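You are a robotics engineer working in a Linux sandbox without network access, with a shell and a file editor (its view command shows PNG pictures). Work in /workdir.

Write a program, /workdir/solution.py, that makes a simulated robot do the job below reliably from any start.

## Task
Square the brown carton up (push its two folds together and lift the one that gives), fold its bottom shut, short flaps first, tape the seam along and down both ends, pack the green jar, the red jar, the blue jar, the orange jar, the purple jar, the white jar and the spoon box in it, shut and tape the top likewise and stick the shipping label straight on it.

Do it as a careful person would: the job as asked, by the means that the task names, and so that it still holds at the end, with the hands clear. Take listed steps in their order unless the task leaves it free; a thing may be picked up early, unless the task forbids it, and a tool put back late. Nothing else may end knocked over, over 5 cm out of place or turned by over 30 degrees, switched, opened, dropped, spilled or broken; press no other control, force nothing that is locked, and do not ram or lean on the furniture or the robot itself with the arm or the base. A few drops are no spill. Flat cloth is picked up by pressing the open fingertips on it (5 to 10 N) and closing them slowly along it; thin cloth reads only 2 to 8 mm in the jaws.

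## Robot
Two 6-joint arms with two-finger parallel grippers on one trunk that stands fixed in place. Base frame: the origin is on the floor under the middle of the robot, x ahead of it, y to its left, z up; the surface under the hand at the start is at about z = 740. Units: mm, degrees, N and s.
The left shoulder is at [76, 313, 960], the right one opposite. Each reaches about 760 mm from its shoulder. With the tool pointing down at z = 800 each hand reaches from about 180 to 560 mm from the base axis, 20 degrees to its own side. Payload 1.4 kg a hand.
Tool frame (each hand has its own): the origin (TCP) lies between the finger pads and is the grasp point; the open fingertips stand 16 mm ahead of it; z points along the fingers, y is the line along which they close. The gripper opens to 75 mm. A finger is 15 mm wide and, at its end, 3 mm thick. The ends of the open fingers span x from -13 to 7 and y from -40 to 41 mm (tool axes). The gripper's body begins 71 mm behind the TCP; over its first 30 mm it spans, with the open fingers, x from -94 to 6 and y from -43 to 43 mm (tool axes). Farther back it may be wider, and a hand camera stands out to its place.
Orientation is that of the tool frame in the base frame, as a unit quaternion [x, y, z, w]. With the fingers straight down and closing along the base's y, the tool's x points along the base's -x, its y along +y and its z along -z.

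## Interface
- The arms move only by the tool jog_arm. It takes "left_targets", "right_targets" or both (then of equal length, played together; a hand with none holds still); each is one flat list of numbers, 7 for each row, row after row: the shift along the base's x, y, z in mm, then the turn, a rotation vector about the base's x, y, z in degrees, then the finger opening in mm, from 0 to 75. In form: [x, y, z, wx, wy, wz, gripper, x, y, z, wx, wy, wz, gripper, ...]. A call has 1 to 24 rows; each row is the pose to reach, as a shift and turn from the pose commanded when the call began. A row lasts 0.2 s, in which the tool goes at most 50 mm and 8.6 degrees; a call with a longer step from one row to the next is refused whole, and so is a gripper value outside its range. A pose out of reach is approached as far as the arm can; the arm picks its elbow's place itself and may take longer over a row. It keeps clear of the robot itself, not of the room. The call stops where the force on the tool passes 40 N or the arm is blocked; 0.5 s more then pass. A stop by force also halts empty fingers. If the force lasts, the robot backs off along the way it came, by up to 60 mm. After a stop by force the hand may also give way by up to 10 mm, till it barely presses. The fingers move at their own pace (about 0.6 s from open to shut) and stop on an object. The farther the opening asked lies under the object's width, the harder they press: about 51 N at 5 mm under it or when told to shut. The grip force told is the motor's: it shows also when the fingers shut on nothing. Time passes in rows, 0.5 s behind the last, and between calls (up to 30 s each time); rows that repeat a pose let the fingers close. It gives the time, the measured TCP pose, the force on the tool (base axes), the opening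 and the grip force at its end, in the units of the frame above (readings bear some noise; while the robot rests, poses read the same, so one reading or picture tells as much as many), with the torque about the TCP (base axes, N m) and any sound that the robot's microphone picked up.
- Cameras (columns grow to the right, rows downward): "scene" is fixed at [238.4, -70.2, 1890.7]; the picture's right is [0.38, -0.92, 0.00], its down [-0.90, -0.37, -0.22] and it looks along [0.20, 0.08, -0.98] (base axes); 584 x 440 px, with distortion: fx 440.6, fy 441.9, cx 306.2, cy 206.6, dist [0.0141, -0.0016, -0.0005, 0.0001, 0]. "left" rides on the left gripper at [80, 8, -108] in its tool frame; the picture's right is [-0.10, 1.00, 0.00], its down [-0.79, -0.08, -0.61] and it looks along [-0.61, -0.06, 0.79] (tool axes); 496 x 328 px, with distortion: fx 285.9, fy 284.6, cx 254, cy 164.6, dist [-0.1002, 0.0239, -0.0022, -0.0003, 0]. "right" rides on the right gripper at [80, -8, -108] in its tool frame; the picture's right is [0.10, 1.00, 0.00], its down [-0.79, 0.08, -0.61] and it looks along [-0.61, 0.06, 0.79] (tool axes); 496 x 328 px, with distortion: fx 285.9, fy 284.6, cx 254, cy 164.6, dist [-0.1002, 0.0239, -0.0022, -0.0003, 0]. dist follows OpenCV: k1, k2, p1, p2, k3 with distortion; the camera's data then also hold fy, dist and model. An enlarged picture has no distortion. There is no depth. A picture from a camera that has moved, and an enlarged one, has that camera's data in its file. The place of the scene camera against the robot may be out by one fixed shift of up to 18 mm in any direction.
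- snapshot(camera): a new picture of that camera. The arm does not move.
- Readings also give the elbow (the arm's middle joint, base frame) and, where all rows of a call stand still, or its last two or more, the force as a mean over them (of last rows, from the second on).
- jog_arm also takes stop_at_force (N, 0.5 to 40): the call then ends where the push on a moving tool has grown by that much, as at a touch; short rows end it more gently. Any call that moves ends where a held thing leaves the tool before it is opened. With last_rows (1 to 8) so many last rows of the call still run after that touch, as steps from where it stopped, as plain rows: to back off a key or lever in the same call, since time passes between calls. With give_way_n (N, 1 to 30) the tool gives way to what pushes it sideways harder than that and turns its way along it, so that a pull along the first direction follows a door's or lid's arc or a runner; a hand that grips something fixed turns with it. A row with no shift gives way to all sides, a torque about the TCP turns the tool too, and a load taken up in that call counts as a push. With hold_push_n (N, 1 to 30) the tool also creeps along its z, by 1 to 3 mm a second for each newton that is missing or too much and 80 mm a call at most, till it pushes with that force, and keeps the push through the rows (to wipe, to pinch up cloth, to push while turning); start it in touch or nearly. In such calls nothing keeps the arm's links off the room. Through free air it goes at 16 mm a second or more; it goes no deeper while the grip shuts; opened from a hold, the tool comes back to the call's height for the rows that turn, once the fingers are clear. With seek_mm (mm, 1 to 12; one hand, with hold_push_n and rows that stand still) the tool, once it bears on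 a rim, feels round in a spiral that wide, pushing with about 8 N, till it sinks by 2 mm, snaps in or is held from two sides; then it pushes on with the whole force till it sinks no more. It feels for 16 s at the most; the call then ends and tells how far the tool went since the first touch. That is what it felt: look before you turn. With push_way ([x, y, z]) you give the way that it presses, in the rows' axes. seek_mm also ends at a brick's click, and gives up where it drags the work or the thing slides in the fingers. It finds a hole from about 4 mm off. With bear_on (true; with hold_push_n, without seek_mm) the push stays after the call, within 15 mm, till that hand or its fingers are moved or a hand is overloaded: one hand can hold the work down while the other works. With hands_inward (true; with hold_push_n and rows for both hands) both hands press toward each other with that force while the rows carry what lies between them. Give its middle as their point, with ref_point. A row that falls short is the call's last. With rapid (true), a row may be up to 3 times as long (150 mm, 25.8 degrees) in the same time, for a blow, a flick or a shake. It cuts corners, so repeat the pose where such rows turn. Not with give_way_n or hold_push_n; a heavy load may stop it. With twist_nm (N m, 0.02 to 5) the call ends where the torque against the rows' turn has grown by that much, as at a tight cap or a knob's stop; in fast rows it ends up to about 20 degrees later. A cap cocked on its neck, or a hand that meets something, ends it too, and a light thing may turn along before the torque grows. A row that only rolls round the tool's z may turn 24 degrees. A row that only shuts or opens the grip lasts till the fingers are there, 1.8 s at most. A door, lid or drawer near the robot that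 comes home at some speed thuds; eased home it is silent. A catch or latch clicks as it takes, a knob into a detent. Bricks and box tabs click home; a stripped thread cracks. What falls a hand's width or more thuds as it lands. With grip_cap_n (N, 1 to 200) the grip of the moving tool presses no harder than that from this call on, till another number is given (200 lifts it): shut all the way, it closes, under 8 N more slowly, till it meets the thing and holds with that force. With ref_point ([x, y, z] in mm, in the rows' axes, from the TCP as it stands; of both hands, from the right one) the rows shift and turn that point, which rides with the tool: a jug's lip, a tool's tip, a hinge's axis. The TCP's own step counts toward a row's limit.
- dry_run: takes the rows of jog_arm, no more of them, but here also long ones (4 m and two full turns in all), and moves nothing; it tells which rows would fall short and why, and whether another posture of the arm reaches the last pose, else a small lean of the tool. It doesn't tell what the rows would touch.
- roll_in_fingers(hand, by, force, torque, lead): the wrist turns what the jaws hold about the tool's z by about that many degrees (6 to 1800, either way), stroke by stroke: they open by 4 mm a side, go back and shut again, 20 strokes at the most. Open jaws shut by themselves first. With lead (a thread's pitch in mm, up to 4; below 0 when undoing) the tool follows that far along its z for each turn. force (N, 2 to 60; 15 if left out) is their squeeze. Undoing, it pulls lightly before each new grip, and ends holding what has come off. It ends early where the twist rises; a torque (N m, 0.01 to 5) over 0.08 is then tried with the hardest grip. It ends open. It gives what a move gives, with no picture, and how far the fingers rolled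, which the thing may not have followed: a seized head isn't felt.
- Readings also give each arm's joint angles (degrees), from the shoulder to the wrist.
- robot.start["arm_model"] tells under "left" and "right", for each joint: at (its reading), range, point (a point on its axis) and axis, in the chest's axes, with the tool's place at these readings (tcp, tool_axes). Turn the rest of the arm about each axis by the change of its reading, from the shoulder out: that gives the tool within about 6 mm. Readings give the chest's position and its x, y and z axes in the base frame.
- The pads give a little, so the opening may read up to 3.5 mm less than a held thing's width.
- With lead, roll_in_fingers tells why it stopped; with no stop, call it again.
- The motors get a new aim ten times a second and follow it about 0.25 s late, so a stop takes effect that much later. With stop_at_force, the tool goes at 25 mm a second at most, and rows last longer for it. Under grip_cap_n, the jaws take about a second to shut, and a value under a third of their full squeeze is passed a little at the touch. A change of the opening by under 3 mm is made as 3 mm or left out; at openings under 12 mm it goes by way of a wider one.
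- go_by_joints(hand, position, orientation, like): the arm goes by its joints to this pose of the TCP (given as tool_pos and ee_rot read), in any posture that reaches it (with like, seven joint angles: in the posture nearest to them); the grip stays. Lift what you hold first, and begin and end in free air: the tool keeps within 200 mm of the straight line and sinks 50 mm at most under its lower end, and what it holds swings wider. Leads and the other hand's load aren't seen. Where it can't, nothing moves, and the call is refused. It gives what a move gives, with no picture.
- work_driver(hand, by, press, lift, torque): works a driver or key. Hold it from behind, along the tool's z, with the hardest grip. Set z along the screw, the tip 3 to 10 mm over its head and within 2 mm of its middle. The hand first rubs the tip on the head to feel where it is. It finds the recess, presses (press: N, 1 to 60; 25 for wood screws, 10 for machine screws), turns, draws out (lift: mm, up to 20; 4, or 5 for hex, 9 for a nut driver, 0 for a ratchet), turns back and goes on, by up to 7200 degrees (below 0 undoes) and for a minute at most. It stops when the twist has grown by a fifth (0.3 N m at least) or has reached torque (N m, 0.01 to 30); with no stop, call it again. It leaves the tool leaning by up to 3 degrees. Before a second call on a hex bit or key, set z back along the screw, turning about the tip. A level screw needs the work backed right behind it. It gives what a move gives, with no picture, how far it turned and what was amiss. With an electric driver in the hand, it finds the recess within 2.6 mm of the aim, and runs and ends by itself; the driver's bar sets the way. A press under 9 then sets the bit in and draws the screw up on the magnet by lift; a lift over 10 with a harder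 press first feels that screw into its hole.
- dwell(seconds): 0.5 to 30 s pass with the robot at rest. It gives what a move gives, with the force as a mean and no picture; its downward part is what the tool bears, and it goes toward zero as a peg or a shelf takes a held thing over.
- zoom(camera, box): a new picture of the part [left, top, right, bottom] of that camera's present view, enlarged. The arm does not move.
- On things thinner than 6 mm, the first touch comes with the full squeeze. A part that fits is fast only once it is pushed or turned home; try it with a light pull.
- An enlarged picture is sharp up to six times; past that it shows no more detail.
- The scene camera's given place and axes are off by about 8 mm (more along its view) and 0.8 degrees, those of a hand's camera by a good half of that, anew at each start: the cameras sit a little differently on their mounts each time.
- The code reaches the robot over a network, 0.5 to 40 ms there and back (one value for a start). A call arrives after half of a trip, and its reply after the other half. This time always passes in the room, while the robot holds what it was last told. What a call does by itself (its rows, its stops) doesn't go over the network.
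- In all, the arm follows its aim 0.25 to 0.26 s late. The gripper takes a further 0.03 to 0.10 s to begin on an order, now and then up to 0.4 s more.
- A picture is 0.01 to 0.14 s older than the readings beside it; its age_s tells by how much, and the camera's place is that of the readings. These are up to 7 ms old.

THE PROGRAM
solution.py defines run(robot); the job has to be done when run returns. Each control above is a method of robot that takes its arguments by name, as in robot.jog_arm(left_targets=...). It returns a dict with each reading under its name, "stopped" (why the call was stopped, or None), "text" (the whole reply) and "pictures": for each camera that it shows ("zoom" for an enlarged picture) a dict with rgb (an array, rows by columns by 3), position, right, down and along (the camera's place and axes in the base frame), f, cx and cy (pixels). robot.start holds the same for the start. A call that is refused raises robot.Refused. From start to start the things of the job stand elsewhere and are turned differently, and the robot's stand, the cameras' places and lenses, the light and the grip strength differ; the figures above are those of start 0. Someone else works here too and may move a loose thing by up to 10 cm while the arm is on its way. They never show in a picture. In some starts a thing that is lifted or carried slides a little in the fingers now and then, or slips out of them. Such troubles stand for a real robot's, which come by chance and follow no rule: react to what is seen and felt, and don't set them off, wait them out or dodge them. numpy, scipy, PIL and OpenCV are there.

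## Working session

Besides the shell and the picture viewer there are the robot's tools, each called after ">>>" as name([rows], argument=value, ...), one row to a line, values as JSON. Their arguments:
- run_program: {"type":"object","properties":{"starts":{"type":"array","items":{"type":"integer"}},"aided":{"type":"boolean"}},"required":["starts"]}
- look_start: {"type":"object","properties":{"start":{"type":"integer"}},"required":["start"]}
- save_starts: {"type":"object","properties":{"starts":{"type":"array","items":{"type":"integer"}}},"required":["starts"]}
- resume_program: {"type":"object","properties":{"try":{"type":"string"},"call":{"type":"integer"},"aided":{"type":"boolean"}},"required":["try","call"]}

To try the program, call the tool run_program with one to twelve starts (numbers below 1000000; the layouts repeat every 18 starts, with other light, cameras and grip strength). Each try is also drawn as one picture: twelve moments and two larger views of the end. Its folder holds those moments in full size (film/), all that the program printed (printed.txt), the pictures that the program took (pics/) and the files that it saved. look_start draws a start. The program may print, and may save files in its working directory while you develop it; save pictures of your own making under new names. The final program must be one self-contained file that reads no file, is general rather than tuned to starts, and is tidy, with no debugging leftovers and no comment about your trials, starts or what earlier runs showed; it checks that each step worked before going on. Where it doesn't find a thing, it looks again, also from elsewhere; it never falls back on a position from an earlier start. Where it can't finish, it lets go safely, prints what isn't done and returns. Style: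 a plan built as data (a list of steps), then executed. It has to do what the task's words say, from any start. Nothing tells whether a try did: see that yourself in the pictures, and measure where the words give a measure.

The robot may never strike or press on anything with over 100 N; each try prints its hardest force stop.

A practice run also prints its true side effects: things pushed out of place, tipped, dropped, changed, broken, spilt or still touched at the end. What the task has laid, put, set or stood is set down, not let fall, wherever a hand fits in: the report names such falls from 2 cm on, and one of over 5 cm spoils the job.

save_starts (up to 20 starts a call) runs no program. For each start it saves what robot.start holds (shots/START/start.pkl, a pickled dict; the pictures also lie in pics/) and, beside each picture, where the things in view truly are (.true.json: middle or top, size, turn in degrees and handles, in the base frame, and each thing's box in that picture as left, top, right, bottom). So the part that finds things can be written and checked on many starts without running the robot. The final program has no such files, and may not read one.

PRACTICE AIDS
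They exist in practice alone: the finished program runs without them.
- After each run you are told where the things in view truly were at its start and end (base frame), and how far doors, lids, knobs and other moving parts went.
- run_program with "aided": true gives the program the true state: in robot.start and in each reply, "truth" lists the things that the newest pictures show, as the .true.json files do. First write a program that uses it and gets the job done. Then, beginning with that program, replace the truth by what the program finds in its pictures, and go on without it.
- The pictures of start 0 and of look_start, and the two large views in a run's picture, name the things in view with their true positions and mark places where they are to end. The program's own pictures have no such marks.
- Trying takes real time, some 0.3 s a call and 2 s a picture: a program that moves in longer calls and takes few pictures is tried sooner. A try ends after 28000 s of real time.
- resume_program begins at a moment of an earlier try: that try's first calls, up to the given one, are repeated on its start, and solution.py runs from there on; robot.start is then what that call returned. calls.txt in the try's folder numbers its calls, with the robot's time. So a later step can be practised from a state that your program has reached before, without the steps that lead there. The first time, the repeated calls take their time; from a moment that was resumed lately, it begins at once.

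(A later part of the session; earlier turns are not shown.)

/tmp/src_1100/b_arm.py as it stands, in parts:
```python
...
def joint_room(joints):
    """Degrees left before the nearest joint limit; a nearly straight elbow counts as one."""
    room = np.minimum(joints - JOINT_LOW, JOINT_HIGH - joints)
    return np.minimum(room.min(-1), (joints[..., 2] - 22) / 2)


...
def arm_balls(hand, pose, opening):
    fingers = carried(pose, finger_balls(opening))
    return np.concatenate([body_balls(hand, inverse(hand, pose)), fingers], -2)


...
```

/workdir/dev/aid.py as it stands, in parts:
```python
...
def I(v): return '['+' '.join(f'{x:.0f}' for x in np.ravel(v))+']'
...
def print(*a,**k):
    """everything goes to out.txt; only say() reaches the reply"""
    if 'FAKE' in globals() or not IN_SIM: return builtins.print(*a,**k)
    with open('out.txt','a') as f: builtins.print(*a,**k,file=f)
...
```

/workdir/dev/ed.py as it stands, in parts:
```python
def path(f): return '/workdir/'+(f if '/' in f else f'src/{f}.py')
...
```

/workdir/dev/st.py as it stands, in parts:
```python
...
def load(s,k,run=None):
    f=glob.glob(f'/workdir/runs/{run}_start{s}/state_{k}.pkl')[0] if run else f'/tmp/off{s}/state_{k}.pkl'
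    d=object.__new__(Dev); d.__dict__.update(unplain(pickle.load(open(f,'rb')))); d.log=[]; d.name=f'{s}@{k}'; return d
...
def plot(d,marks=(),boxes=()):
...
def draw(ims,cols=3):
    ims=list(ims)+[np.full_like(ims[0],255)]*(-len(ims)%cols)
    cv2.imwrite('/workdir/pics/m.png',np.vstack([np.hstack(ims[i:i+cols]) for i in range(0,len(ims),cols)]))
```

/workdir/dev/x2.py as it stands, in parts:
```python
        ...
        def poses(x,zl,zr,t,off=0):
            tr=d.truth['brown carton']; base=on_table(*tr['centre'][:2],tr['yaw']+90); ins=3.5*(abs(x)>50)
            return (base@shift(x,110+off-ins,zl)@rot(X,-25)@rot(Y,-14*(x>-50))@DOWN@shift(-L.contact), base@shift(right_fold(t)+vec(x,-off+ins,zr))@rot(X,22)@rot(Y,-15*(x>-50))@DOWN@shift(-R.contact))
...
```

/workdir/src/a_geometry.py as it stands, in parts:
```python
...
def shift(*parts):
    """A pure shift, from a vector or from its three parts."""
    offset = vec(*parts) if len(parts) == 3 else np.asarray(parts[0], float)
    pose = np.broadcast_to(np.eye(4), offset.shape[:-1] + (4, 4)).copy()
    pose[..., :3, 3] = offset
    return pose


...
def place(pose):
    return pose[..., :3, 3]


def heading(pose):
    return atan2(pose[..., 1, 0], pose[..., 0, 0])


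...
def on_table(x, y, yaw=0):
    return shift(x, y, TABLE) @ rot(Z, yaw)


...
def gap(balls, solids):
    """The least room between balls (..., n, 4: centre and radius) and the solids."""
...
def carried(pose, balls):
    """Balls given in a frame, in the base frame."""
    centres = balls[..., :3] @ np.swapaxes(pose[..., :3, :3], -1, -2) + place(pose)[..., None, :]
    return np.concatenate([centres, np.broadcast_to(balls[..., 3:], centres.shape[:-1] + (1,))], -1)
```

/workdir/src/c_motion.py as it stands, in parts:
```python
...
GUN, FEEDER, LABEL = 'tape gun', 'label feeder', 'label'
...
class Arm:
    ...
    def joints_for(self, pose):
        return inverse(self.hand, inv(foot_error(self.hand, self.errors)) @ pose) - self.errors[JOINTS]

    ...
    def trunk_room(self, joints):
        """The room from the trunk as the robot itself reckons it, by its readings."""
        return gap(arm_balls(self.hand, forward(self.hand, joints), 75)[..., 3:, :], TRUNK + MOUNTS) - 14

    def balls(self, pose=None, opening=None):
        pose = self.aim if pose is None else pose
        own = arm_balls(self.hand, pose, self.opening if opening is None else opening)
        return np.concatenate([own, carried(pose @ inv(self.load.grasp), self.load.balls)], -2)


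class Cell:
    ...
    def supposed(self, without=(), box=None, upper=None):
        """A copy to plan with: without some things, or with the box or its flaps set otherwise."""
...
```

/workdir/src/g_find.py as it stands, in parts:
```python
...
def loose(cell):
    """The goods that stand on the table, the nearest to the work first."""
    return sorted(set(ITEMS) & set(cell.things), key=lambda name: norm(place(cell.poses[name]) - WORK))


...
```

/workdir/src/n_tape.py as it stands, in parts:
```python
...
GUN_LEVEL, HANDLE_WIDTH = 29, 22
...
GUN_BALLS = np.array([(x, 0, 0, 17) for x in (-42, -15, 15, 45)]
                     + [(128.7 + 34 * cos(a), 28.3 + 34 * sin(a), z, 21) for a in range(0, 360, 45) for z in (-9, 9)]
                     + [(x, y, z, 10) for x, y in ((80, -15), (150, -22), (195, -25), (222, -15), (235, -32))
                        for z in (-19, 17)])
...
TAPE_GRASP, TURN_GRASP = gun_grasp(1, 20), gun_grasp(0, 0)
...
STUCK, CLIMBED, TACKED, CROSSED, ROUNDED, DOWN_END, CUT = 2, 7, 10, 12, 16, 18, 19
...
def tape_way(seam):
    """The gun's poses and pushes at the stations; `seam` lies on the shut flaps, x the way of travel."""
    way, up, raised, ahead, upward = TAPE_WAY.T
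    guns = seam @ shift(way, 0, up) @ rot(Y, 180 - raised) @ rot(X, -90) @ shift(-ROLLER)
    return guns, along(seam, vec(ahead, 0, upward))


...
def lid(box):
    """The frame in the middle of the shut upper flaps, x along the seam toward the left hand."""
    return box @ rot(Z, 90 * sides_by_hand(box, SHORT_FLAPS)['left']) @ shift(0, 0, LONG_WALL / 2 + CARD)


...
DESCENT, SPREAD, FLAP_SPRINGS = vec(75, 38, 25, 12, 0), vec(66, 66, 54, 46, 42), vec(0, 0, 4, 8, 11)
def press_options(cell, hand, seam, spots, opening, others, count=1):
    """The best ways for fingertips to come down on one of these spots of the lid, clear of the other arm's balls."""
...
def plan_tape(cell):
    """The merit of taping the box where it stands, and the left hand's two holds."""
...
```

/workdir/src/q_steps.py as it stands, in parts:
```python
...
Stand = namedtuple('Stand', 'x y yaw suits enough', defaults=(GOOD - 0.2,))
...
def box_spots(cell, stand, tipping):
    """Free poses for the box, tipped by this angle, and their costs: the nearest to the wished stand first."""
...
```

```bash
cd /workdir; cat src/d_carton.py src/l_handle.py src/q_steps.py src/r_plan.py
```

```text
# ---------------------------------------------------------------------------------------------
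# The carton's shape
# ---------------------------------------------------------------------------------------------

LONG, SHORT, CARD, FLAP = 220, 150, 3.5, 75
LONG_WALL, SHORT_WALL = 91, 84
HALF_FLAT = LONG_WALL / 2 + FLAP
FLAT_HEIGHT, FLAT_ANGLE, OVERFOLD = 12.5, 2, 134
CREASE_TORQUE = 1.55
SHORT_FLAPS, LONG_FLAPS = (0, 2), (1, 3)
UPRIGHT, SHUT = (0, 0, 0, 0), (90, 90, 90, 90)


def right_fold(angle):
    """The rising fold of a sleeve that lies on a long wall, whose middle is the origin."""
    return vec(0, -LONG / 2 - SHORT * cos(angle), CARD + SHORT * sin(angle))


def sleeve_solids(base, angle):
    """The four sides, flaps included, of a lying sleeve that is opened by this angle."""
    low, top = base @ shift(0, -LONG / 2, CARD), base @ shift(right_fold(angle))
    across = shift(0, LONG, 0)
    return [block(low, (-HALF_FLAT, 0, -CARD), (HALF_FLAT, LONG, 0)),
            block(top, (-HALF_FLAT, 0, 0), (HALF_FLAT, LONG, CARD)),
            block(low @ rot(X, -angle), (-HALF_FLAT, -SHORT, -CARD), (HALF_FLAT, 0, 0)),
            block(low @ across @ rot(X, -angle), (-HALF_FLAT, -SHORT, 0), (HALF_FLAT, 0, CARD))]


def hinge(box, side):
    """The frame of an upper flap's crease: x along it, y inward, z along the unfolded flap.

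    A box's frame lies in its middle, x along the seam, z up; side 0 is the one at +x.
    """
    out, up = (SHORT, LONG_WALL) if side in LONG_FLAPS else (LONG, SHORT_WALL)
    return box @ rot(Z, 90 * side) @ shift(out / 2, 0, up / 2) @ rot(Z, 90)


def flap_solid(box, side, angle):
    half = (LONG if side in LONG_FLAPS else SHORT) / 2 - CARD
    return block(hinge(box, side) @ rot(X, -np.asarray(angle)), (-half, -CARD, 0), (half, 0, FLAP))


def wall_solid(box, side):
    half, height = (LONG / 2, LONG_WALL) if side in LONG_FLAPS else (SHORT / 2, SHORT_WALL)
    return block(hinge(box, side), (-half, -CARD, -height), (half, 0, 0))


def box_solids(box, upper=UPRIGHT, lower=UPRIGHT):
    return ([flap_solid(box, side, upper[side]) for side in range(4)]
            + [wall_solid(box, side) for side in range(4)]
            + [flap_solid(box @ rot(X, 180), side, lower[side]) for side in range(4)])


def extent(flaps):
    """How far one end of the box, with its flaps at these angles, reaches from the middle."""
    return LONG_WALL / 2 + max(CARD, FLAP * cos(flaps[1]), FLAP * cos(flaps[3]))


def box_outline(above, below):
    """Points, as balls, all over a box that reaches this far above and below its middle."""
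    grid = choices(x=np.linspace(-1, 1, 7), y=np.linspace(-1, 1, 5), z=np.linspace(-1, 1, 7))
    points = np.hstack(grid)
    x, y, z = points[(np.abs(points) == 1).any(-1)].T
    return vec(x * (LONG / 2 + CARD), y * (SHORT / 2 + CARD), (above - below + z * (above + below)) / 2, 0)


# ---------------------------------------------------------------------------------------------
# Picking things up and setting them down
# ---------------------------------------------------------------------------------------------

def holds_on(arm):
    return abs(arm.width - arm.load.width) < 6


def pick_up(cell, hand, load):
    """From the start of the load's way, goes down it, grips and comes up again."""
    arm = cell.arms[hand]
    cell.move(speed=15, hold=1, **{hand: map(Aim, load.way[1:])})
    if abs(cell.grip(hand, 0) - load.width) > 6:
        cell.grip(hand, load.opening)
        raise Trouble(f'the hand missed the {load.name}')
    arm.load = load
    cell.handled.add(load.name)
    del cell.things[load.name]
    cell.move(speed=14, **{hand: map(Aim, load.way[::-1])})
    held_rep(cell, hand, 'lifted')  #dbg


def put_down(cell, hand, way, opening, way_out):
    """From the start of a way, goes down it till the load stands, which may hang lower than it was taken."""
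    arm, load = cell.arms[hand], cell.arms[hand].load
    held_rep(cell, hand, 'carried')  #dbg
    cell.move(speed=18, hold=1, **{hand: map(Aim, way[1:-2])})
    cell.move(speed=5, hold=1, stop_at_force=22, **{hand: map(Aim, way[-2:])})
    cell.st('down', [hand])  #dbg
    expect(holds_on(arm), f'the {load.name} slipped out of the hand')
    expect(norm(place(arm.pose - way[-1])) < 24, f'something is in the way of the {load.name}')
    arm.load = NO_LOAD
    cell.grip(hand, opening)
    cell.set_thing(load.name, way[-1] @ inv(load.grasp))
    cell.move(speed=15, **{hand: map(Aim, way_out)})


def put_back(cell, hand):
    """Sets the load down where it was taken, or, if it has been lost, notes where to look for it."""
    arm, load = cell.arms[hand], cell.arms[hand].load
    if holds_on(arm):
        cell.travel(hand, load.way[0])
        put_down(cell, hand, load.way, load.opening, load.way[-2::-1])
    else:
        taken, lost = (pose @ inv(load.grasp) for pose in (load.way[-1], arm.pose))
        cell.set_thing(load.name, moved(taken, *place(lost - taken)[:2], wrap(heading(lost) - heading(taken))))
        arm.load = NO_LOAD


# ---------------------------------------------------------------------------------------------
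# Making room. What a step needs is told by a function that gives its merit in a supposed cell.
# ---------------------------------------------------------------------------------------------

Stand = namedtuple('Stand', 'x y yaw suits enough', defaults=(GOOD - 0.2,))


def make_room(cell, suits):
    """Sets those goods aside that stand in the way of a step."""
    away = loose(cell)
    wanted = min(FAIR, suits(cell.supposed(away)) - 0.3)
    expect(np.isfinite(wanted), 'there is no room for the hands')
    if suits(cell) >= wanted:
        return
    for name in away[::-1]:
        if suits(cell.supposed(set(away) - {name})) >= wanted:
            away.remove(name)

    def harmless(pose):
        then = cell.supposed(away)
        then.set_thing(name, pose)
        return suits(then) >= wanted

    while away:
        name = away.pop()
        find_item(cell, name)
        move_item(cell, name, harmless)


def box_spots(cell, stand, tipping):
    """Free poses for the box, tipped by this angle, and their costs: the nearest to the wished stand first."""
    attitude = rot(X, tipping) @ rot(Z, -heading(cell.box)) @ shift(-place(cell.box)) @ cell.box
    outline = carried(attitude, box_outline(extent(cell.upper), extent(cell.lower)))
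    c = choices(x=range(300, 541, 20), y=range(-160, 161, 20), yaw=stand.yaw + np.arange(-24, 25, 8))
    spots = on_table(c.x, c.y, c.yaw)[:, 0] @ shift(0, 0, -outline[:, 2].min())
    balls = carried(spots, outline[::2])
    room = gap(balls, cell.solids('table', 'carton'))
    walls = carried(spots @ attitude, box_outline(LONG_WALL / 2, LONG_WALL / 2))
    overhang = np.maximum(0, 8 - cell.inside_table(walls).min(-1))
    costs = (norm(vec(c.x - stand.x, c.y - stand.y, 4 * (c.yaw - stand.yaw)))[:, 0] / 400
             + np.maximum(0, 0.6 - room / 80) + overhang / 40)
    order = [n for n in np.argsort(costs) if room[n] > 12 and overhang[n] < 40]
    return spots[order] @ attitude, costs[order]


def move_merit(cell, stand, spot):
    score = stand.suits(cell.supposed(box=spot))
    return weakest(score, plan_carry(cell, spot)[0]) if np.isfinite(score) else score


def best_spot(cell, stand, tipping, suits):
    """The best pose found for the box, among some that differ well from each other."""
    (spots, costs), plans = box_spots(cell, stand, tipping), []
    while len(spots) and len(plans) < 24 and top(plans)[0] < GOOD - len(plans) / 20:
        plans.append((suits(spots[0]) - costs[0] / 2, spots[0]))
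        other = norm(place(spots) - place(spots[0])) + 3 * norm(turn_between(spots, spots[0])) > 45
        spots, costs = spots[other], costs[other]
    return top(plans)


def plan_stand(cell, stand, tipping=0):
    return best_spot(cell, stand, tipping, partial(move_merit, cell, stand))


def by_way_of(cell, stand):
    """A stand half way to a good one, for a box that cannot be carried there in one go."""
    goal = best(best_spot(cell, stand, 0, lambda spot: stand.suits(cell.supposed(box=spot))))
    middle = blend(cell.box, goal, 0.5)
    return Stand(*place(middle)[:2], heading(middle), lambda then: plan_carry(then, goal)[0])


def move_box(cell, stand, tipping=0, to_beat=-np.inf):
    """Carries the box to a stand, after moving goods aside if need be, unless no move has more merit than `to_beat`."""
    score, spot = top([(to_beat, None), plan_stand(cell, stand, tipping)])
    if score < FAIR and loose(cell):
        better, spot = top([(score + 0.3, spot), plan_stand(cell.supposed(loose(cell)), stand, tipping)])
        if better > score + 0.3:
            make_room(cell, lambda then: move_merit(then, stand, spot))
    print('stand', round(to_beat, 2), round(score, 2))  #dbg
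    if spot is None:
        return False
    carry(cell, spot)
    meant = cell.box
    find_box(cell)
    expect(cell.box[2, :3] @ meant[2, :3] > 0.5, 'the carton did not tip over')
    return True


def stand_box(cell, stand):
    """Has the box stand where a step can be done."""
    for enough in (stand.enough, stand.enough, 0.3, 0.3, 0):
        here = stand.suits(cell)
        if here > min(enough, stand.enough):
            return
        if not move_box(cell, stand, to_beat=weakest(here, 2.2) + 0.1):
            if np.isfinite(here):
                return
            expect(move_box(cell, by_way_of(cell.supposed(loose(cell)), stand)), 'there is no room for the carton')


def tipping_merit(cell):
    """The merit of tipping the box over where it stands."""
    spots, _ = box_spots(cell, Stand(*place(cell.box)[:2], 90, None), 90)
    return plan_carry(cell, spots[0])[0] if len(spots) else -np.inf


def bottom_merit(cell):
    then = cell.supposed(upper=folded(cell, OVERFOLD_SHORT))
    return weakest(plan_flaps(cell, OVERFOLD_SHORT)[0], plan_flaps(then, SHUT_LONG)[0])


def item_merit(cell, name):
    return top((put.merit, None) for _, _, put in packing_ways(cell, name))[0]


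def packing_merit(cell):
    spread = cell.supposed(upper=folded(cell, SPREAD_SHORT))
    puts = [item_merit(spread, name) for name in ITEMS[1::2] + ITEMS[-1:]]
    return weakest(*puts, plan_flaps(cell, SPREAD_SHORT)[0], plan_flaps(spread, RAISE_SHORT)[0])


FOR_TIPPING = Stand(400, 0, 90, tipping_merit)
FOR_FOLDING = Stand(400, -10, 98, bottom_merit, 0.8)
FOR_SHUTTING = Stand(410, -30, 110, lambda cell: plan_flaps(cell, SHUT_LONG)[0], 0.6)
FOR_TAPING = Stand(440, -60, 143, lambda cell: plan_tape(cell)[0])
FOR_PACKING = Stand(400, 0, 98, packing_merit, 0.7)
FOR_RAISING = Stand(400, 0, 98, lambda cell: plan_flaps(cell, RAISE_SHORT)[0], 0.3)
FOR_TUCKING = Stand(410, -30, 110, lambda cell: plan_tuck(cell)[0])
FOR_LABELLING = Stand(420, -20, 110, lambda cell: plan_label(cell)[0])


# ---------------------------------------------------------------------------------------------
# The steps. Each ends with a look that shows whether it worked, and can be taken up again.
# ---------------------------------------------------------------------------------------------

def squaring_merit(cell, gun=None):
    """The merit of squaring the carton; with the gun lying at this pose and the goods left out, if one is given."""
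    if gun is not None:
        cell = cell.supposed(loose(cell))
        cell.set_thing(GUN, gun)
    return plan_square(cell)[0]


def square(cell):
    find_sleeve(cell)
    if cell.opened < 80:
        if squaring_merit(cell, cell.poses[GUN]) < min(FAIR, squaring_merit(cell.supposed([GUN, *ITEMS])) - 0.3):
            find_gun(cell)
            park_gun(cell, partial(squaring_merit, cell))
        make_room(cell, squaring_merit)
        square_up(cell)
        find_sleeve(cell)
    expect(cell.opened > 80, 'the carton is not square')
    cell.set_box(cell.sleeve @ shift(0, 0, SHORT / 2 + CARD) @ rot(Z, 90) @ rot(X, 90))


def turn_up(cell, bottom, stand):
    """Tips the box over, away from the robot, until its bottom or its top is up."""
    while cell.box[2, 2] < 0.5 or cell.bottom_up != bottom:
        goal = stand if cell.box[2, 2] < 0.5 else FOR_TIPPING
        if not move_box(cell, goal, 90):
            stand_box(cell, FOR_TIPPING)
            expect(move_box(cell, goal, 90) or move_box(cell, FOR_TIPPING._replace(suits=lambda _: 2), 90),
                   'there is no room to tip the carton')


def lag(cell, fold):
    """By how many degrees the flaps stand short of where a fold should leave them."""
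    return max(fold.face * (fold.rest - cell.upper[side]) for side in fold.pair)


def fold_flaps(cell, fold, stand, slack=15):
    if lag(cell, fold) > slack:
        stand_box(cell, stand)
        push_flaps(cell, fold)
        find_box(cell)
    expect(lag(cell, fold) <= slack, 'the flaps did not go as far as they should')


def long_flaps_open(cell):
    return max(cell.upper[side] for side in LONG_FLAPS) < 28


def fold_bottom(cell):
    if long_flaps_open(cell):
        fold_flaps(cell, OVERFOLD_SHORT, FOR_FOLDING, 7)
    fold_flaps(cell, SHUT_LONG, FOR_SHUTTING)


def tape_seam(cell):
    if cell.bottom_up not in cell.taped or cell.upper != SHUT:
        stand_box(cell, FOR_TAPING)
        find_gun(cell)
        if gun_access(cell, cell.poses[GUN], TAPE_GRASP) < 0.3:
            park_gun(cell)
        take_gun(cell, TAPE_GRASP)
        tape(cell)
        lay_gun(cell, cell.poses[GUN])
        cell.go_home('right')
        find_box(cell)
    expect(cell.upper == SHUT, 'the tape does not hold the flaps shut')


def pack(cell, name):
    stand_box(cell, FOR_PACKING._replace(suits=lambda then: item_merit(then, name), enough=0))
    find_item(cell, name)
    pack_item(cell, name)
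    find_box(cell)
    pack_rep(cell)  #dbg


def fold_top(cell):
    if long_flaps_open(cell):
        stand_box(cell, FOR_TUCKING)
        tuck_flaps(cell)
        find_box(cell)
    expect(lag(cell, TUCK_SHORT) < 30 and not long_flaps_open(cell), 'the short flaps are not under a long one')
    fold_flaps(cell, SHUT_LONG, FOR_SHUTTING)


def label_box(cell):
    if LABEL not in cell.handled:
        stand_box(cell, FOR_LABELLING)
        find_label(cell)
        take_label(cell)
    if cell.arms['right'].load.name == LABEL:
        stick_label(cell)
    find_box(cell)


def return_gun(cell):
    stand_box(cell, FOR_TIPPING._replace(suits=lambda then: 1 + gun_access(then, cell.gun_home, TURN_GRASP)))
    find_gun(cell)
    take_gun(cell, TURN_GRASP)
    lay_gun(cell, cell.gun_home)
    find_gun(cell)
    expect(norm(place(cell.poses[GUN] - cell.gun_home)) < 20, 'the tape gun is not back in its place')


# ---------------------------------------------------------------------------------------------
# The plan, and carrying it out
# ---------------------------------------------------------------------------------------------

Step = namedtuple('Step', 'name action arguments', defaults=((),))
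PLAN = [
    Step('measure the arms against the carton and the board', calibrate),
    Step('find the things on the table', survey),
    Step('feel the height of the table', feel_table),
    Step('square the carton up', square),
    Step('stand it bottom up', turn_up, (True, FOR_FOLDING)),
    Step('fold the bottom shut', fold_bottom),
    Step('tape the bottom', tape_seam),
    Step('turn it right side up', turn_up, (False, FOR_PACKING)),
    Step('spread the short top flaps', fold_flaps, (SPREAD_SHORT, FOR_PACKING)),
    *(Step(f'pack the {name}', pack, (name,)) for name in ITEMS),
    Step('raise the short top flaps', fold_flaps, (RAISE_SHORT, FOR_RAISING)),
    Step('fold the top shut', fold_top),
    Step('tape the top', tape_seam),
    Step('stick the label on', label_box),
    Step('put the tape gun back', return_gun),
]
TRIES = 4


def let_go(cell, keep=None):
    """After trouble: sets down what the hands hold, except the thing `keep`, and takes them out of the way."""
    for arm in cell.arms.values():
        arm.aim, arm.force, arm.contact = arm.pose, np.zeros(3), TIP * Z
    for hand, arm in cell.arms.items():
        opening = arm.opening if arm.load.name else max(arm.opening, 8)
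        cell.move(speed=12, **{hand: [Aim(None, opening), Aim(shift(0, 0, 30) @ arm.aim @ shift(0, 0, -15))]})
    for hand in sorted(HANDS, key=lambda hand: bool(cell.arms[hand].load.name)):
        if cell.arms[hand].load.name not in (None, keep):
            put_back(cell, hand)
        cell.go_home(hand)


def attempt(cell, step):
    """Tries a step several times, and tells whether it worked."""
    for number in range(TRIES):
        try:
            if number:
                let_go(cell, keep=LABEL)
            if number and cell.box is not None:
                find_box(cell)
            step.action(cell, *step.arguments)
            return True
        except (Trouble, cell.robot.Refused) as trouble:
            print(f'{step.name}: {trouble}')
            cell.troubled()  #dbg
    return False


def run(robot):
    cell = Cell(robot)
    for number, step in enumerate(PLAN):
        if not attempt(cell, step):
            attempt(cell, Step('let go', let_go))
            print('Not done:', '; '.join(step.name for step in PLAN[number:]))
            return
    print('The carton is packed, taped and labelled.')
```

```bash
cd /workdir; cat dev/off.py; cat dev/st.py; cat dev/ed.py; cat dev/aid.py | head -220
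```

```text
"""plans the whole job offline from a recorded 'seen' state: no physics, perception assumed right.  off.py START [first [last]]"""
import sys,glob,pickle,os,time,numpy as np
sys.path.insert(0,'/workdir'); import solution as S
start=sys.argv[1]; first=int(sys.argv[2]) if len(sys.argv)>2 else 3; last=int(sys.argv[3]) if len(sys.argv)>3 else 99
os.makedirs(f'/tmp/off{start}',exist_ok=True); os.chdir(f'/tmp/off{start}')
f=f'state_{first}.pkl' if first>3 else (sorted(glob.glob(f'/workdir/runs/*_start{start}/state_3.pkl')) or glob.glob(f'/workdir/runs/058_start{start}/state_seen.pkl'))[-1]
if len(sys.argv)>4: f=glob.glob(f'/workdir/runs/{sys.argv[4]}_start{start}/state_{first}.pkl')[0]
d=object.__new__(S.Dev); d.__dict__.update(S.unplain(pickle.load(open(f,'rb')))); d.log=[]; d.or_else=[]
for a in d.arms.values(): a.stopped=False
if 'items' in d.__dict__:
    d.poses=dict(d.items); d.handled=set(); d.sounds=''; d.poses[S.GUN]=d.gun; d.poses[S.FEEDER]=d.label; d.things[S.GUN]=d.things.pop('gun'); d.things[S.FEEDER]=d.things.pop('feeder'); del d.items
if 'seen' in f: d.flat=d.sleeve; d.bottom_up=False
if not hasattr(d,'taped'):
    d.taped=set(); pts=np.vstack([d.points(n) for n in (S.FEEDER,*S.ITEMS) if n in d.things])[:,:2]
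    d.table=np.array([(pickle.load(open('/workdir/dev/edges.pkl','rb'))[int(start)%18],pts[:,1].min()),pts.max(0)+25]) if first==3 else np.array([(pickle.load(open('/workdir/dev/edges.pkl','rb'))[int(start)%18],d.table[0,1]),d.table[1]+25])
if first==3 and int(start)<18 and not os.path.basename(os.path.dirname(f))>'063':
    grid,m,_=S.unplain(pickle.load(open('/tmp/clut.pkl','rb')))[int(start)]; pa,n=S.ndimage.label(m)
    d.things['clutter']=[S.block(np.eye(4),(*p.min(0)[:2]-5,740),(*p.max(0)[:2]+5,812)) for k in range(n) if len(p:=grid[pa==k+1])>120]
    if start=='11': d.set_thing('red jar',S.on_table(*d.truth['red jar']['centre'][:2]))
d.upper=tuple(d.upper); d.lower=tuple(d.lower)
class Fake:
    class Refused(Exception): pass
    def __init__(s): s.T={h:a.command for h,a in d.arms.items()}; s.r={'t':d.t}; s.jog_arm(**{h+'_targets':[0]*6+[a.opening] for h,a in d.arms.items()})
    def jog_arm(s,**kw):
        for h in S.HANDS:
            if h+'_targets' in kw:
                rows=np.reshape(kw[h+'_targets'],(-1,7)); n=len(rows); r=rows[-1]; T=S.twist([0,0,0,*r[3:6]])@s.T[h]; T[:3,3]=s.T[h][:3,3]+r[:3]; s.T[h]=T; q=S.inverse(h,T)
                s.r.update({h+'_tool_pos':list(T[:3,3]),h+'_ee_rot':list(S.Rotation.from_matrix(T[:3,:3]).as_quat()),h+'_width':r[6],h+'_joint angles':[*q[:2],0,*q[2:]]})
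        s.r.update(t=s.r['t']+.5+.2*n,stopped=None,text='',pictures={}); return dict(s.r)
    def dwell(s,seconds): return dict(s.r,**{h+'_mean force':[0,0,0] for h in S.HANDS})
d.robot=Fake(); S.FAKE=True; S.TRIES=1
def expect(ok,msg):
    if not ok and ('room' in msg or 'free way' in msg or 'reach' in msg): raise S.Trouble(msg)
S.expect=expect; nop=lambda *a,**k:None
S.find_box=lambda c:setattr(c,'or_else',[]); S.expect_unmoved=S.held_rep=S.pack_rep=S.take_view=S.tape_rep=S.label_rep=nop
S.find_sleeve=S.find_item=S.find_label=lambda c,*a:c.go_home(*S.HANDS); S.find_gun=lambda c:c.go_home('right')
S.item_search=S.gun_search=lambda *a:(lambda v,near,r:S.Found(near,True)); S.Dev.zoom_at=S.Dev.st=S.Dev.ang=S.Dev.snap=nop; S.Dev.grip=lambda c,h,o:(S.Cell.grip(c,h,o),np.nan)[1]; S.holds_on=lambda a:True; S.Dev.catch_up=S.Dev.press=lambda *a,**k:0
S.go(d,first,last)
"""load(start,step) -> offline cell; draw(cells) -> pics/m.png"""
import sys,glob,pickle,time; sys.path.insert(0,'/workdir')
from solution import *
import solution as S
def load(s,k,run=None):
    f=glob.glob(f'/workdir/runs/{run}_start{s}/state_{k}.pkl')[0] if run else f'/tmp/off{s}/state_{k}.pkl'
    d=object.__new__(Dev); d.__dict__.update(unplain(pickle.load(open(f,'rb')))); d.log=[]; d.name=f'{s}@{k}'; return d
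def px(p): return np.int32(np.stack([(620-p[...,1])/2.6,(900-p[...,0])/2.6],-1))
def plot(d,marks=(),boxes=()):
    im=np.full((320,470,3),255,'uint8'); cv2.rectangle(im,tuple(px(d.table[0]).tolist()),tuple(px(d.table[1]).tolist()),(225,225,225),-1)
    col={'carton':(60,120,170),GUN:(0,0,220),FEEDER:(90,70,60),'board':(200,200,160),'clutter':(220,170,120),'robot':(120,120,120),'green jar':(0,160,0),'red jar':(0,0,200),'blue jar':(220,80,0),'orange jar':(0,140,255),'purple jar':(160,0,130),'white jar':(170,170,170),SPOON_BOX:(0,210,230)}
    for n,ss in d.things.items():
        for s in ss:
            if n in col:
                c=corners(s); c=c[c[:,2]>700] if n=='board' else c
                cv2.polylines(im,[cv2.convexHull(px(c))],True,col[n],1+(n in ITEMS))
    for b in BASE.values(): cv2.circle(im,tuple(px(b).tolist()),4,(0,0,0),-1)
    for B in boxes: cv2.polylines(im,[cv2.convexHull(px(carried(B,box_outline(45,45))))],True,(0,160,0),1)
    for p,yaw,c in marks:
        a=px(np.asarray(p,float)); b=px(np.asarray(p,float)[:2]+12*vec(cos(yaw),sin(yaw))); cv2.line(im,tuple(a.tolist()),tuple(b.tolist()),c,1)
    cv2.putText(im,d.name,(5,20),0,0.6,(0,0,0),2); return im
def draw(ims,cols=3):
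    ims=list(ims)+[np.full_like(ims[0],255)]*(-len(ims)%cols)
    cv2.imwrite('/workdir/pics/m.png',np.vstack([np.hstack(ims[i:i+cols]) for i in range(0,len(ims),cols)]))
def path(f): return '/workdir/'+(f if '/' in f else f'src/{f}.py')
def sub(f,a,b,n=1):
    f=path(f); s=open(f).read(); assert s.count(a)>=1,(f,a); assert n==0 or s.count(a)==n,(f,a,s.count(a)); open(f,'w').write(s.replace(a,b))
def between(f,a,b,new):
    """replaces from the start of a up to (not including) b; b=None: to the end"""
    f=path(f); s=open(f).read(); assert s.count(a)==1,(f,a,s.count(a)); i=s.index(a); j=len(s) if b is None else s.index(b,i+1); open(f,'w').write(s[:i]+new+s[j:])
# ---- development aids (never in the final program)
import pickle, time, sys, resource
np.set_printoptions(precision=1, suppress=True, linewidth=170)
def I(v): return '['+' '.join(f'{x:.0f}' for x in np.ravel(v))+']'
class Dev(Cell):
    def __init__(s,robot,cal=None):
        IN_SIM.append(1); Cell.__init__(s,robot); s.log=[]; s.n=0; s.truth={}; s.x={}; s.see(robot.start)
        if 'scene' in robot.start.get('pictures',{}): s.scene_cam={k:v for k,v in robot.start['pictures']['scene'].items() if k!='rgb'}
    def see(s,r):
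        s.t=r.get('t',getattr(s,'t',0)); s.fresh={t['name'] for t in r.get('truth',[])}
        for t in r.get('truth',[]): s.truth[t['name']]=t
    def call(s,control,**kw):
        r=Cell.call(s,control,**kw); s.n+=1; s.see(r)
        extra=[l for l in r['text'].split('\n') if l and not any(l.startswith(k) for k in('stops so','t:','left_','right_','chest','left joints','right joints'))]
        if extra and control=='jog_arm' and not('stop_at_force' in kw and len(extra)==1): print(f'[{s.n}]',[e[:150] for e in extra])
        s.log.append(dict({k:v for k,v in r.items() if k not in('pictures','text','arm_model')},n=s.n,control=control,cams={c:{k:v for k,v in p.items() if k!='rgb'} for c,p in r.get('pictures',{}).items()},
            arms={h:dict(pose=a.pose,reading=a.reading,errors=a.errors) for h,a in s.arms.items()}))
        return r
    def mark(s,name):
        """state for resume_program"""
        st={k:v for k,v in s.__dict__.items() if k not in('robot','log','survey')}; st['or_else']=[]
        open(f'state_{name}.pkl','wb').write(pickle.dumps(plain(st)))
    def troubled(s):
        import traceback; print('   at',' < '.join(f'{f.name}:{f.lineno}' for f in traceback.extract_tb(sys.exc_info()[2])[::-1]),f'[{s.n}]'); s.troubles=getattr(s,'troubles',[])+[str(sys.exc_info()[1])[:60]]; s.snap('scene'); s.ang()
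    def save(s): pickle.dump(s.log,open('log.pkl','wb'))
    def snap(s,c): return s.call('snapshot',camera=c)['pictures'][c]
    def zoom_at(s,p,size):
        c=s.scene_cam; d=np.asarray(p,float)-c['position']; z=d@c['along']; u=c['cx']+c['f']*(d@c['right'])/z; v=c['cy']+c['f']*(d@c['down'])/z
        w=min(size*c['f']/z/2,219); u=np.clip(u,w*1.32,584-w*1.32); v=np.clip(v,w,440-w)
        return s.call('zoom',camera='scene',box=[int(b) for b in(max(0,u-w*1.32),v-w,min(584,u+w*1.32),v+w)])
    def st(s,tag='',hs=HANDS):
        o=f'[{s.n}] {tag}'
        for h in hs:
            a=s.arms[h]; p=at(a.pose,a.contact); o+=f' |{h[0].upper()} p{I(p)} e{I(p-at(a.aim,a.contact))} F{a.push()} w{a.width:.0f}'
        print(o)
    def ang(s,tag=''):
        print('   ',tag,' '.join(f"{''.join(w[0] for w in n.split()[2:])}={t['now']:.0f}{'' if n in s.fresh else '?'}" for n,t in sorted(s.truth.items(),key=lambda x:x[0][::-1]) if 'now' in t and 'carton' in n and n not in('brown carton back wall',) and abs(t['now'])>1.5),
              *[f"{I(t['centre'])} y{t['yaw']:.0f} t{t['tilt']}" for n,t in s.truth.items() if n=='brown carton'])
def plain(o):
    if isinstance(o,tuple) and hasattr(o,'_fields'): return {'@t':type(o).__name__,'v':[plain(x) for x in o]}
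    if isinstance(o,dict): return {k:plain(v) for k,v in o.items()}
    if isinstance(o,(list,tuple)): return type(o)(plain(x) for x in o)
    if type(o).__name__ in globals() and hasattr(o,'__dict__'): return {'@o':type(o).__name__,'v':plain(o.__dict__)}
    return o
def unplain(o):
    if isinstance(o,dict):
        if o.get('@t')=='Load' and len(o['v'])<8: return NO_LOAD
        if '@t' in o: return globals()[o['@t']](*[unplain(x) for x in o['v']])
        if '@o' in o: x=object.__new__(globals()[o['@o']]); x.__dict__.update(unplain(o['v'])); return x
        return {k:unplain(v) for k,v in o.items()}
    if isinstance(o,(list,tuple)): return type(o)(unplain(x) for x in o)
    return o
def resume(robot,run,name):
    import glob; IN_SIM.append(1)
    d=object.__new__(Dev); d.__dict__.update(unplain(pickle.load(open(glob.glob(f'/workdir/runs/{run}*/state_{name}.pkl')[0],'rb')))); d.robot=robot; d.log=[]; d.views=[]; d.__dict__.setdefault('taped',set()); [a.__dict__.setdefault('stopped',False) for a in d.arms.values()]
    return d
def truth_things(d):
    for n,t in d.truth.items():
        T=on_table(*t['centre'][:2],t.get('yaw',0)) if 'centre' in t else None
        if n.endswith('jar'): d.things[n]=[drum(T,24,56)]
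        if n=='spoon box': d.things[n]=[block(T,(-58,-17,0),(58,17,32))]
def true_box(d,bottom_up):
    """pose of the upright carton (z up) from the truth"""
    t=d.truth['brown carton']
    c=np.array(t['centre'],float); near=d.guess
    yaw=heading(near)+wrap(t['yaw']-heading(near),180); y=along(rot(Z,yaw),Y); s=np.sign((place(near)-c)@y)
    T=shift(c+s*76.75*y)@rot(Z,yaw); T[2,3]=TABLE+(HALF_FLAT if bottom_up else 49); return T
def true_gun(d):
    g=d.truth['red tape gun']; return on_table(*g['handles'][0][:2],g['yaw'])@shift(0,0,GUN_LEVEL)
def gun_now(d,tag=''):
    g=d.truth['red tape gun']; a=d.arms['right']; G=a.pose@inv(d.grasp)
    print(tag,GUN,I(g['centre']),I(g['handles'][0]),g['yaw'],g['tilt'],'' if 'red tape gun' in d.fresh else 'STALE','model',I(at(G,(92.7,17.8,0))),I(place(G)))
def tape_rep(d,seam,tag,pic=230):
    R=d.arms['right']; L=d.arms['left']; p=at(inv(seam)@R.pose,R.contact); Gn=inv(seam)@R.pose@inv(TAPE_GRASP)
    if pic: d.zoom_at(at(R.pose,R.contact),pic)
    else: d.snap('scene')
    g=d.truth['red tape gun']; t=d.truth['brown carton']
    print(f'[{d.n}]',tag,'roller',I(p),'e',I(atan2(-Gn[2,0],-Gn[0,0])),'axis',I(100*Gn[:3,2]),'F',along(inv(seam),R.push()),'L',along(inv(seam),L.push()),'gun',held_error(d,'right'),'box',box_error(d),'t',t['tilt'])
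def held_error(d,hand):
    a=d.arms[hand]; n={GUN:'red tape gun',LABEL:'shipping label'}.get(a.load.name,a.load.name); t=d.truth[n]; G=inv(d.gauge@a.pose@inv(a.load.grasp))
    if a.load.name==GUN: o=I(at(G,t['handles'][0]))+I(at(G,t['centre'])-(92.7,17.8,0))
    else: o=I(at(G,t['centre']))+f" t{t['tilt']}"
    return o+('' if n in d.fresh else '?')
def held_rep(d,hand,tag):
    d.tag=tag; take_view(d,hand); d.tag=''; print(f'[{d.n}] held',tag,held_error(d,hand),'w',d.arms[hand].width)
def pack_rep(d):
    F=inv(d.gauge@floor(d.box)); print('   packed',' '.join(f"{n[0]}{I(at(F,d.truth[n]['centre']))}t{d.truth[n]['tilt']}{'' if n in d.fresh else '?'}" for n in d.packed))
def label_rep(d,tag,size=260):
    d.zoom_at(at(lid(d.box),(0,0,20)),size); t=d.truth['shipping label']; print(tag,I(at(inv(lid(d.box)),t['centre'])),round(wrap(t['yaw']-90-heading(d.box),180)),t['tilt'],t['foot_top_z'],'' if t['name'] in d.fresh else 'STALE'); d.ang()

_take_view=take_view; _overview=overview
def keep_view(cell,v):
    if not IN_SIM: return v
    o=dict(v.__dict__,n=cell.n,truth={k:cell.truth[k] for k in cell.fresh},tag=getattr(cell,'tag',''),arms={h:dict(pose=a.pose,width=a.width,load=a.load,errors=a.errors) for h,a in cell.arms.items()})
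    o['clear']=cv2.imencode('.png',np.uint8(o['clear']*255))[1]; o['rgb']=cv2.imencode('.png',np.ascontiguousarray(o['rgb']))[1]
    o['cell']={k:getattr(cell,k,None) for k in('things','box','upper','lower','sleeve','opened','poses','gauge','table','packed')}
    with open('views.pkl','ab') as f: pickle.dump([plain(o)],f)
    return v
def take_view(cell,hand,pose=None): return keep_view(cell,_take_view(cell,hand,pose))
def overview(cell): return keep_view(cell,_overview(cell))
def load_views(f):
    V=[]; f=open(f,'rb'); O=[]
    while f.peek(1): O+=pickle.load(f)
    for o in O:
        v=object.__new__(HandView if 'hand' in o else View); v.__dict__.update(unplain(o)); v.clear=np.float32(cv2.imdecode(v.clear,-1)/255); v.rgb=cv2.imdecode(v.rgb,-1); V.append(v)
        if hasattr(v,'distortion'):
            K=np.vstack([np.c_[np.diag(v.focus),v.centre],Z]); m,_=cv2.initUndistortRectifyMap(K,np.array(v.distortion,float),None,K,v.rgb.shape[1::-1],cv2.CV_32FC2)
            v.rgb=cv2.remap(v.rgb,m,None,cv2.INTER_CUBIC); v.clear=np.float32(cv2.remap(v.clear,m,None,cv2.INTER_NEAREST))
    return V
def true_flat(d):
    c=d.truth['brown carton']; return on_table(*c['centre'][:2],c['yaw']+90)@shift(0,-75,0)

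import builtins
def print(*a,**k):
    """everything goes to out.txt; only say() reaches the reply"""
    if 'FAKE' in globals() or not IN_SIM: return builtins.print(*a,**k)
    with open('out.txt','a') as f: builtins.print(*a,**k,file=f)
def say(*a): builtins.print(*a)
IN_SIM=[]
def compare_truth(d):
    """perceived places against the truth, after a rigid fit (kept as d.gauge: mine -> true)"""
    T=d.truth; P={n:(place(d.poses[n]),T[n]['centre']) for n in ITEMS if n in T}
    P.update(flat=(place(d.sleeve),T['brown carton']['centre']),gun=(place(d.poses[GUN]),T['red tape gun']['handles'][0]),label=(place(d.poses[FEEDER]),T['shipping label']['centre']))
    A,B=[np.array([[*p[k][:2],0] for p in P.values()]) for k in(0,1)]
    r=least_squares(lambda x:(at(shift(*x[:2],0)@rot(Z,x[2]),A)-B)[:,:2].ravel(),np.zeros(3),loss='soft_l1'); d.gauge=shift(*r.x[:2],0)@rot(Z,r.x[2])
    return f'gauge{r.x} '+' '.join(f'{n[:3]}{I(e)}' for n,e in zip(P,r.fun.reshape(-1,2)))+' yaw'+str(vec(wrap(heading(d.sleeve)-T['brown carton']['yaw']-90),wrap(heading(d.poses[GUN])-T['red tape gun']['yaw']),wrap(heading(d.poses[FEEDER])-T['shipping label']['yaw']-90),wrap(heading(d.poses[SPOON_BOX])-T[SPOON_BOX]['yaw'],180))+r.x[2])

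def report(d,name,found,true):
    e=at(d.gauge,place(found))-true; print('   found',name,I(place(found)),I(heading(found)),'err',I(e),'' if name in d.fresh else '?')
def box_error(d):
    t=d.truth['brown carton']; B=d.gauge@d.box; c=at(inv(B),t['centre'])
    return f"err {I([c[0],abs(c[1])-76.75,c[2]])} yaw {wrap(heading(B)-t['yaw'],180):.1f}{'' if 'brown carton' in d.fresh else '?'}"
_find_box=find_box
def find_box(d,*a):
    r=_find_box(d,*a); print('   box',I(place(d.box)),I(heading(d.box)),box_error(d) if hasattr(d,'gauge') else '',end=''); d.ang(); return r
def go(d,first=0,last=99):
    t0=time.time(); k=first
    try:
        for k,step in list(enumerate(PLAN))[first:last]:
            print(f'== {k} {step.name} [call {d.n} t={d.t:.0f} real {time.time()-t0:.0f} cpu {time.process_time():.0f} mem {resource.getrusage(resource.RUSAGE_SELF).ru_maxrss//1024}]'); d.mark(str(k))
            if not attempt(d,step): say('FAILED',k,step.name,getattr(d,'troubles',[])); return
            if k==2: print(compare_truth(d))
        d.mark(str(k+1)); say('done',getattr(d,'troubles',[]))
    except Exception:
        import traceback; print(traceback.format_exc()); say('CRASH',k,traceback.format_exc()[-200:])
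    finally:
        print('memory',resource.getrusage(resource.RUSAGE_SELF).ru_maxrss//1024,'cpu',round(time.process_time()))
```

```bash
cd /workdir; cat > /tmp/w.py <<'E'
import sys; sys.path.insert(0,'/workdir/dev')
from st import *
d=load(14,6)
print(place(d.box),heading(d.box),d.table, d.upper)
a=d.arms['right']
st=Stand(440,-60,143,None)
spots,costs=box_spots(d,st,0)
print(len(spots))
n=0
for s,c in zip(spots[:400:12],costs[:400:12]):
    t=d.supposed(box=s); seam=lid(s); guns,_=tape_way(seam); poses=guns@TAPE_GRASP
    j=a.joints_for(poses); balls=np.concatenate([arm_balls('right', poses, HANDLE_WIDTH), carried(guns, GUN_BALLS)], -2)
    ex=a.joints_for(np.array([shift(0,0,40)@poses[0],shift(0,0,110)@poses[-1]]))
    g={k:round(float(gap(balls,v).min())) for k,v in t.things.items() if k not in('carton',GUN)}
    k=min(g,key=g.get)
    print(I(place(s)),I(heading(s)),round(c,2),'joint',I(joint_room(j).min()),I(joint_room(ex)),'gap',k,g[k],'trunk',I(a.trunk_room(j).min()),round(plan_tape(t)[0],2))
draw([plot(d)],1)
E
python3 /tmp/w.py
```

```text
[440.    0.  860.5] 90.0 [[ 346.  -496.1]
 [ 826.9  397.1]] (88, 49, 88, 49)
290
[500 -40 860] [135] 0.18 joint [18] [15 26] gap robot 99 trunk [94] -inf
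[520 -20 860] [151] 0.24 joint [-129] [-145 33] gap robot 100 trunk [-54] -inf
[500 0 860] [127] 0.27 joint [23] [23 9] gap red jar 90 trunk [91] -inf
[500 20 860] [127] 0.3 joint [18] [22 -103] gap red jar 78 trunk [80] -inf
[520 -40 860] [119] 0.32 joint [18] [26 1] gap red jar 106 trunk [115] -inf
[520 0 860] [151] 0.34 joint [-130] [-146 31] gap robot 95 trunk [-54] -inf
[540 -20 860] [119] 0.36 joint [10] [22 -117] gap red jar 93 trunk [121] -inf
[480 -40 860] [135] 0.38 joint [22] [20 27] gap robot 87 trunk [82] -inf
[480 -20 860] [159] 0.42 joint [-127] [-143 38] gap robot 87 trunk [-58] -inf
[480 0 860] [135] 0.44 joint [21] [19 21] gap robot 82 trunk [78] -inf
[480 0 860] [143] 0.48 joint [14] [8 28] gap robot 77 trunk [73] -inf
[480 -60 860] [143] 0.51 joint [15] [9 34] gap robot 84 trunk [81] 1.84
[520 20 860] [151] 0.54 joint [-132] [-147 29] gap robot 88 trunk [-53] -inf
[520 60 860] [167] 0.59 joint [-196] [-212 32] gap table -58 trunk [-65] -inf
[520 60 860] [159] 0.65 joint [-165] [-180 29] gap robot -51 trunk [-87] -inf
[500 60 860] [127] 0.68 joint [1] [21 -126] gap red jar 58 trunk [63] -inf
[540 -80 860] [159] 0.73 joint [-176] [-193 39] gap robot -56 trunk [-84] -inf
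[520 80 860] [119] 0.78 joint [-157] [22 -174] gap robot 6 trunk [-57] -inf
[460 -20 860] [127] 0.82 joint [28] [30 17] gap robot 81 trunk [76] -inf
[460 -40 860] [135] 0.85 joint [26] [24 28] gap robot 74 trunk [70] -inf
[460 40 860] [167] 0.91 joint [-144] [-160 37] gap robot 29 trunk [-61] -inf
[460 20 860] [135] 0.97 joint [24] [23 19] gap robot 69 trunk [56] -inf
[460 -80 860] [151] 1.08 joint [10] [-105 40] gap robot 69 trunk [70] 1.92
[460 -100 860] [151] 1.24 joint [9] [-107 41] gap robot 73 trunk [73] 1.9
[460 80 860] [143] 1.57 joint [14] [11 15] gap green jar 56 trunk [26] -inf
```

```bash
cd /workdir; cat > /tmp/w.py <<'E'
import sys; sys.path.insert(0,'/workdir/dev')
from st import *
d=load(14,6); d=d.supposed(loose(d))
a=d.arms['right']
for yaw in (119,127,135,143,151):
  print('yaw',yaw)
  for x in (420,460,500):
    o=''
    for y in (-140,-100,-60,-20,20):
        s=on_table(x,y,yaw)@shift(0,0,120.5)
        t=d.supposed(box=s); seam=lid(s); guns,_=tape_way(seam); poses=guns@TAPE_GRASP
        j=a.joints_for(poses); balls=np.concatenate([arm_balls('right', poses, HANDLE_WIDTH), carried(guns, GUN_BALLS)], -2)
        ex=a.joints_for(np.array([shift(0,0,40)@poses[0],shift(0,0,110)@poses[-1]]))
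        first = press_options(t, 'left', seam, [(72, 0), (86, 0)], SPREAD, balls[:TACKED + 1])
        second = press_options(t, 'left', seam, [(x, -55) for x in (-70, -25, 25)], 0, balls[CROSSED:])
        m=lambda f:f'{f[0].merit:.1f}' if f else ' - '
        o+=f' | {y:4d} j{max(-9,joint_room(j).min()):3.0f}{I(np.maximum(-9,joint_room(ex)))} {m(first)} {m(second)}'
    print(x,o)
E
python3 /tmp/w.py
```

```text
yaw 119
420  | -140 j 28[38 30] 1.9  -  | -100 j 27[39 25] 1.9  -  |  -60 j 26[40 18] 1.9  -  |  -20 j 18[40 7] 1.9  -  |   20 j  1[39 -9] 2.0  - 
460  | -140 j 33[33 29] 1.9  -  | -100 j 32[34 23] 1.9  -  |  -60 j 26[35 16] 1.9  -  |  -20 j 17[35 2] 2.0  -  |   20 j -9[34 -9] 2.0  - 
500  | -140 j 29[28 26] 1.9  -  | -100 j 30[29 21] 1.9  -  |  -60 j 24[29 12] 1.9  -  |  -20 j 14[29 -9] 2.0  -  |   20 j -9[28 -9] 2.0  - 
yaw 127
420  | -140 j 32[33 35] 1.9 1.2 | -100 j 32[35 31] 1.9  -  |  -60 j 31[35 26] 1.9  -  |  -20 j 29[36 19] 1.9  -  |   20 j 21[35 9] 1.9  - 
460  | -140 j 30[28 34] 1.9  -  | -100 j 31[29 30] 1.9  -  |  -60 j 31[30 24] 1.9  -  |  -20 j 28[30 17] 1.9  -  |   20 j 20[29 6] 1.9  - 
500  | -140 j 24[21 32] 1.9  -  | -100 j 25[22 28] 1.9  -  |  -60 j 25[23 22] 1.9  -  |  -20 j 24[23 14] 1.9  -  |   20 j 18[22 -9] 1.9  - 
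yaw 135
420  | -140 j 31[28 39] 1.9 1.8 | -100 j 32[30 36] 1.9 1.7 |  -60 j 32[30 32] 1.9 1.2 |  -20 j 32[30 27] 1.9  -  |   20 j 31[30 20] 1.9  - 
460  | -140 j 25[21 38] 1.9 1.7 | -100 j 26[23 35] 1.9 1.4 |  -60 j 26[24 30] 1.9  -  |  -20 j 26[24 25] 1.9  -  |   20 j 24[23 19] 1.9  - 
500  | -140 j 17[10 36] 1.9 1.4 | -100 j 18[13 33] 1.9 1.1 |  -60 j 18[14 29] 1.9  -  |  -20 j 18[15 23] 1.9  -  |   20 j 16[14 16] 1.9  - 
yaw 143
420  | -140 j 25[21 42] 1.9 1.9 | -100 j 27[23 39] 1.9 1.9 |  -60 j 27[24 36] 1.9 1.9 |  -20 j 27[24 32] 1.9 1.6 |   20 j 26[24 27] 1.9  - 
460  | -140 j 18[11 41] 1.9 1.8 | -100 j 19[14 38] 1.9 1.9 |  -60 j 20[15 35] 1.9 1.9 |  -20 j 19[15 31] 1.9 1.4 |   20 j 18[15 26] 1.9  - 
500  | -140 j  4[-9 39] 1.9 1.7 | -100 j  7[-9 37] 1.9 1.7 |  -60 j  8[-9 33] 1.9 1.6 |  -20 j  8[-9 29] 1.9 1.4 |   20 j  5[-9 24] 1.9  - 
yaw 151
420  | -140 j 18[11 44] 1.9 1.9 | -100 j 20[14 42] 1.9 1.9 |  -60 j 21[16 40] 1.9 1.9 |  -20 j 21[16 36] 1.9 1.9 |   20 j 19[15 33] 1.9 1.7
460  | -140 j  5[-9 43] 1.9 1.9 | -100 j  9[-9 41] 1.9 1.9 |  -60 j 11[-9 39] 1.9 1.9 |  -20 j 10[-9 35] 1.9 1.9 |   20 j  8[-9 31] 1.9 1.7
500  | -140 j -9[-9 42] 1.9 1.7 | -100 j -9[-9 40] 1.9 1.9 |  -60 j -9[-9 37] 1.9 1.9 |  -20 j -9[-9 34] 1.9 1.9 |   20 j -9[-9 30] 1.9 1.7
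```

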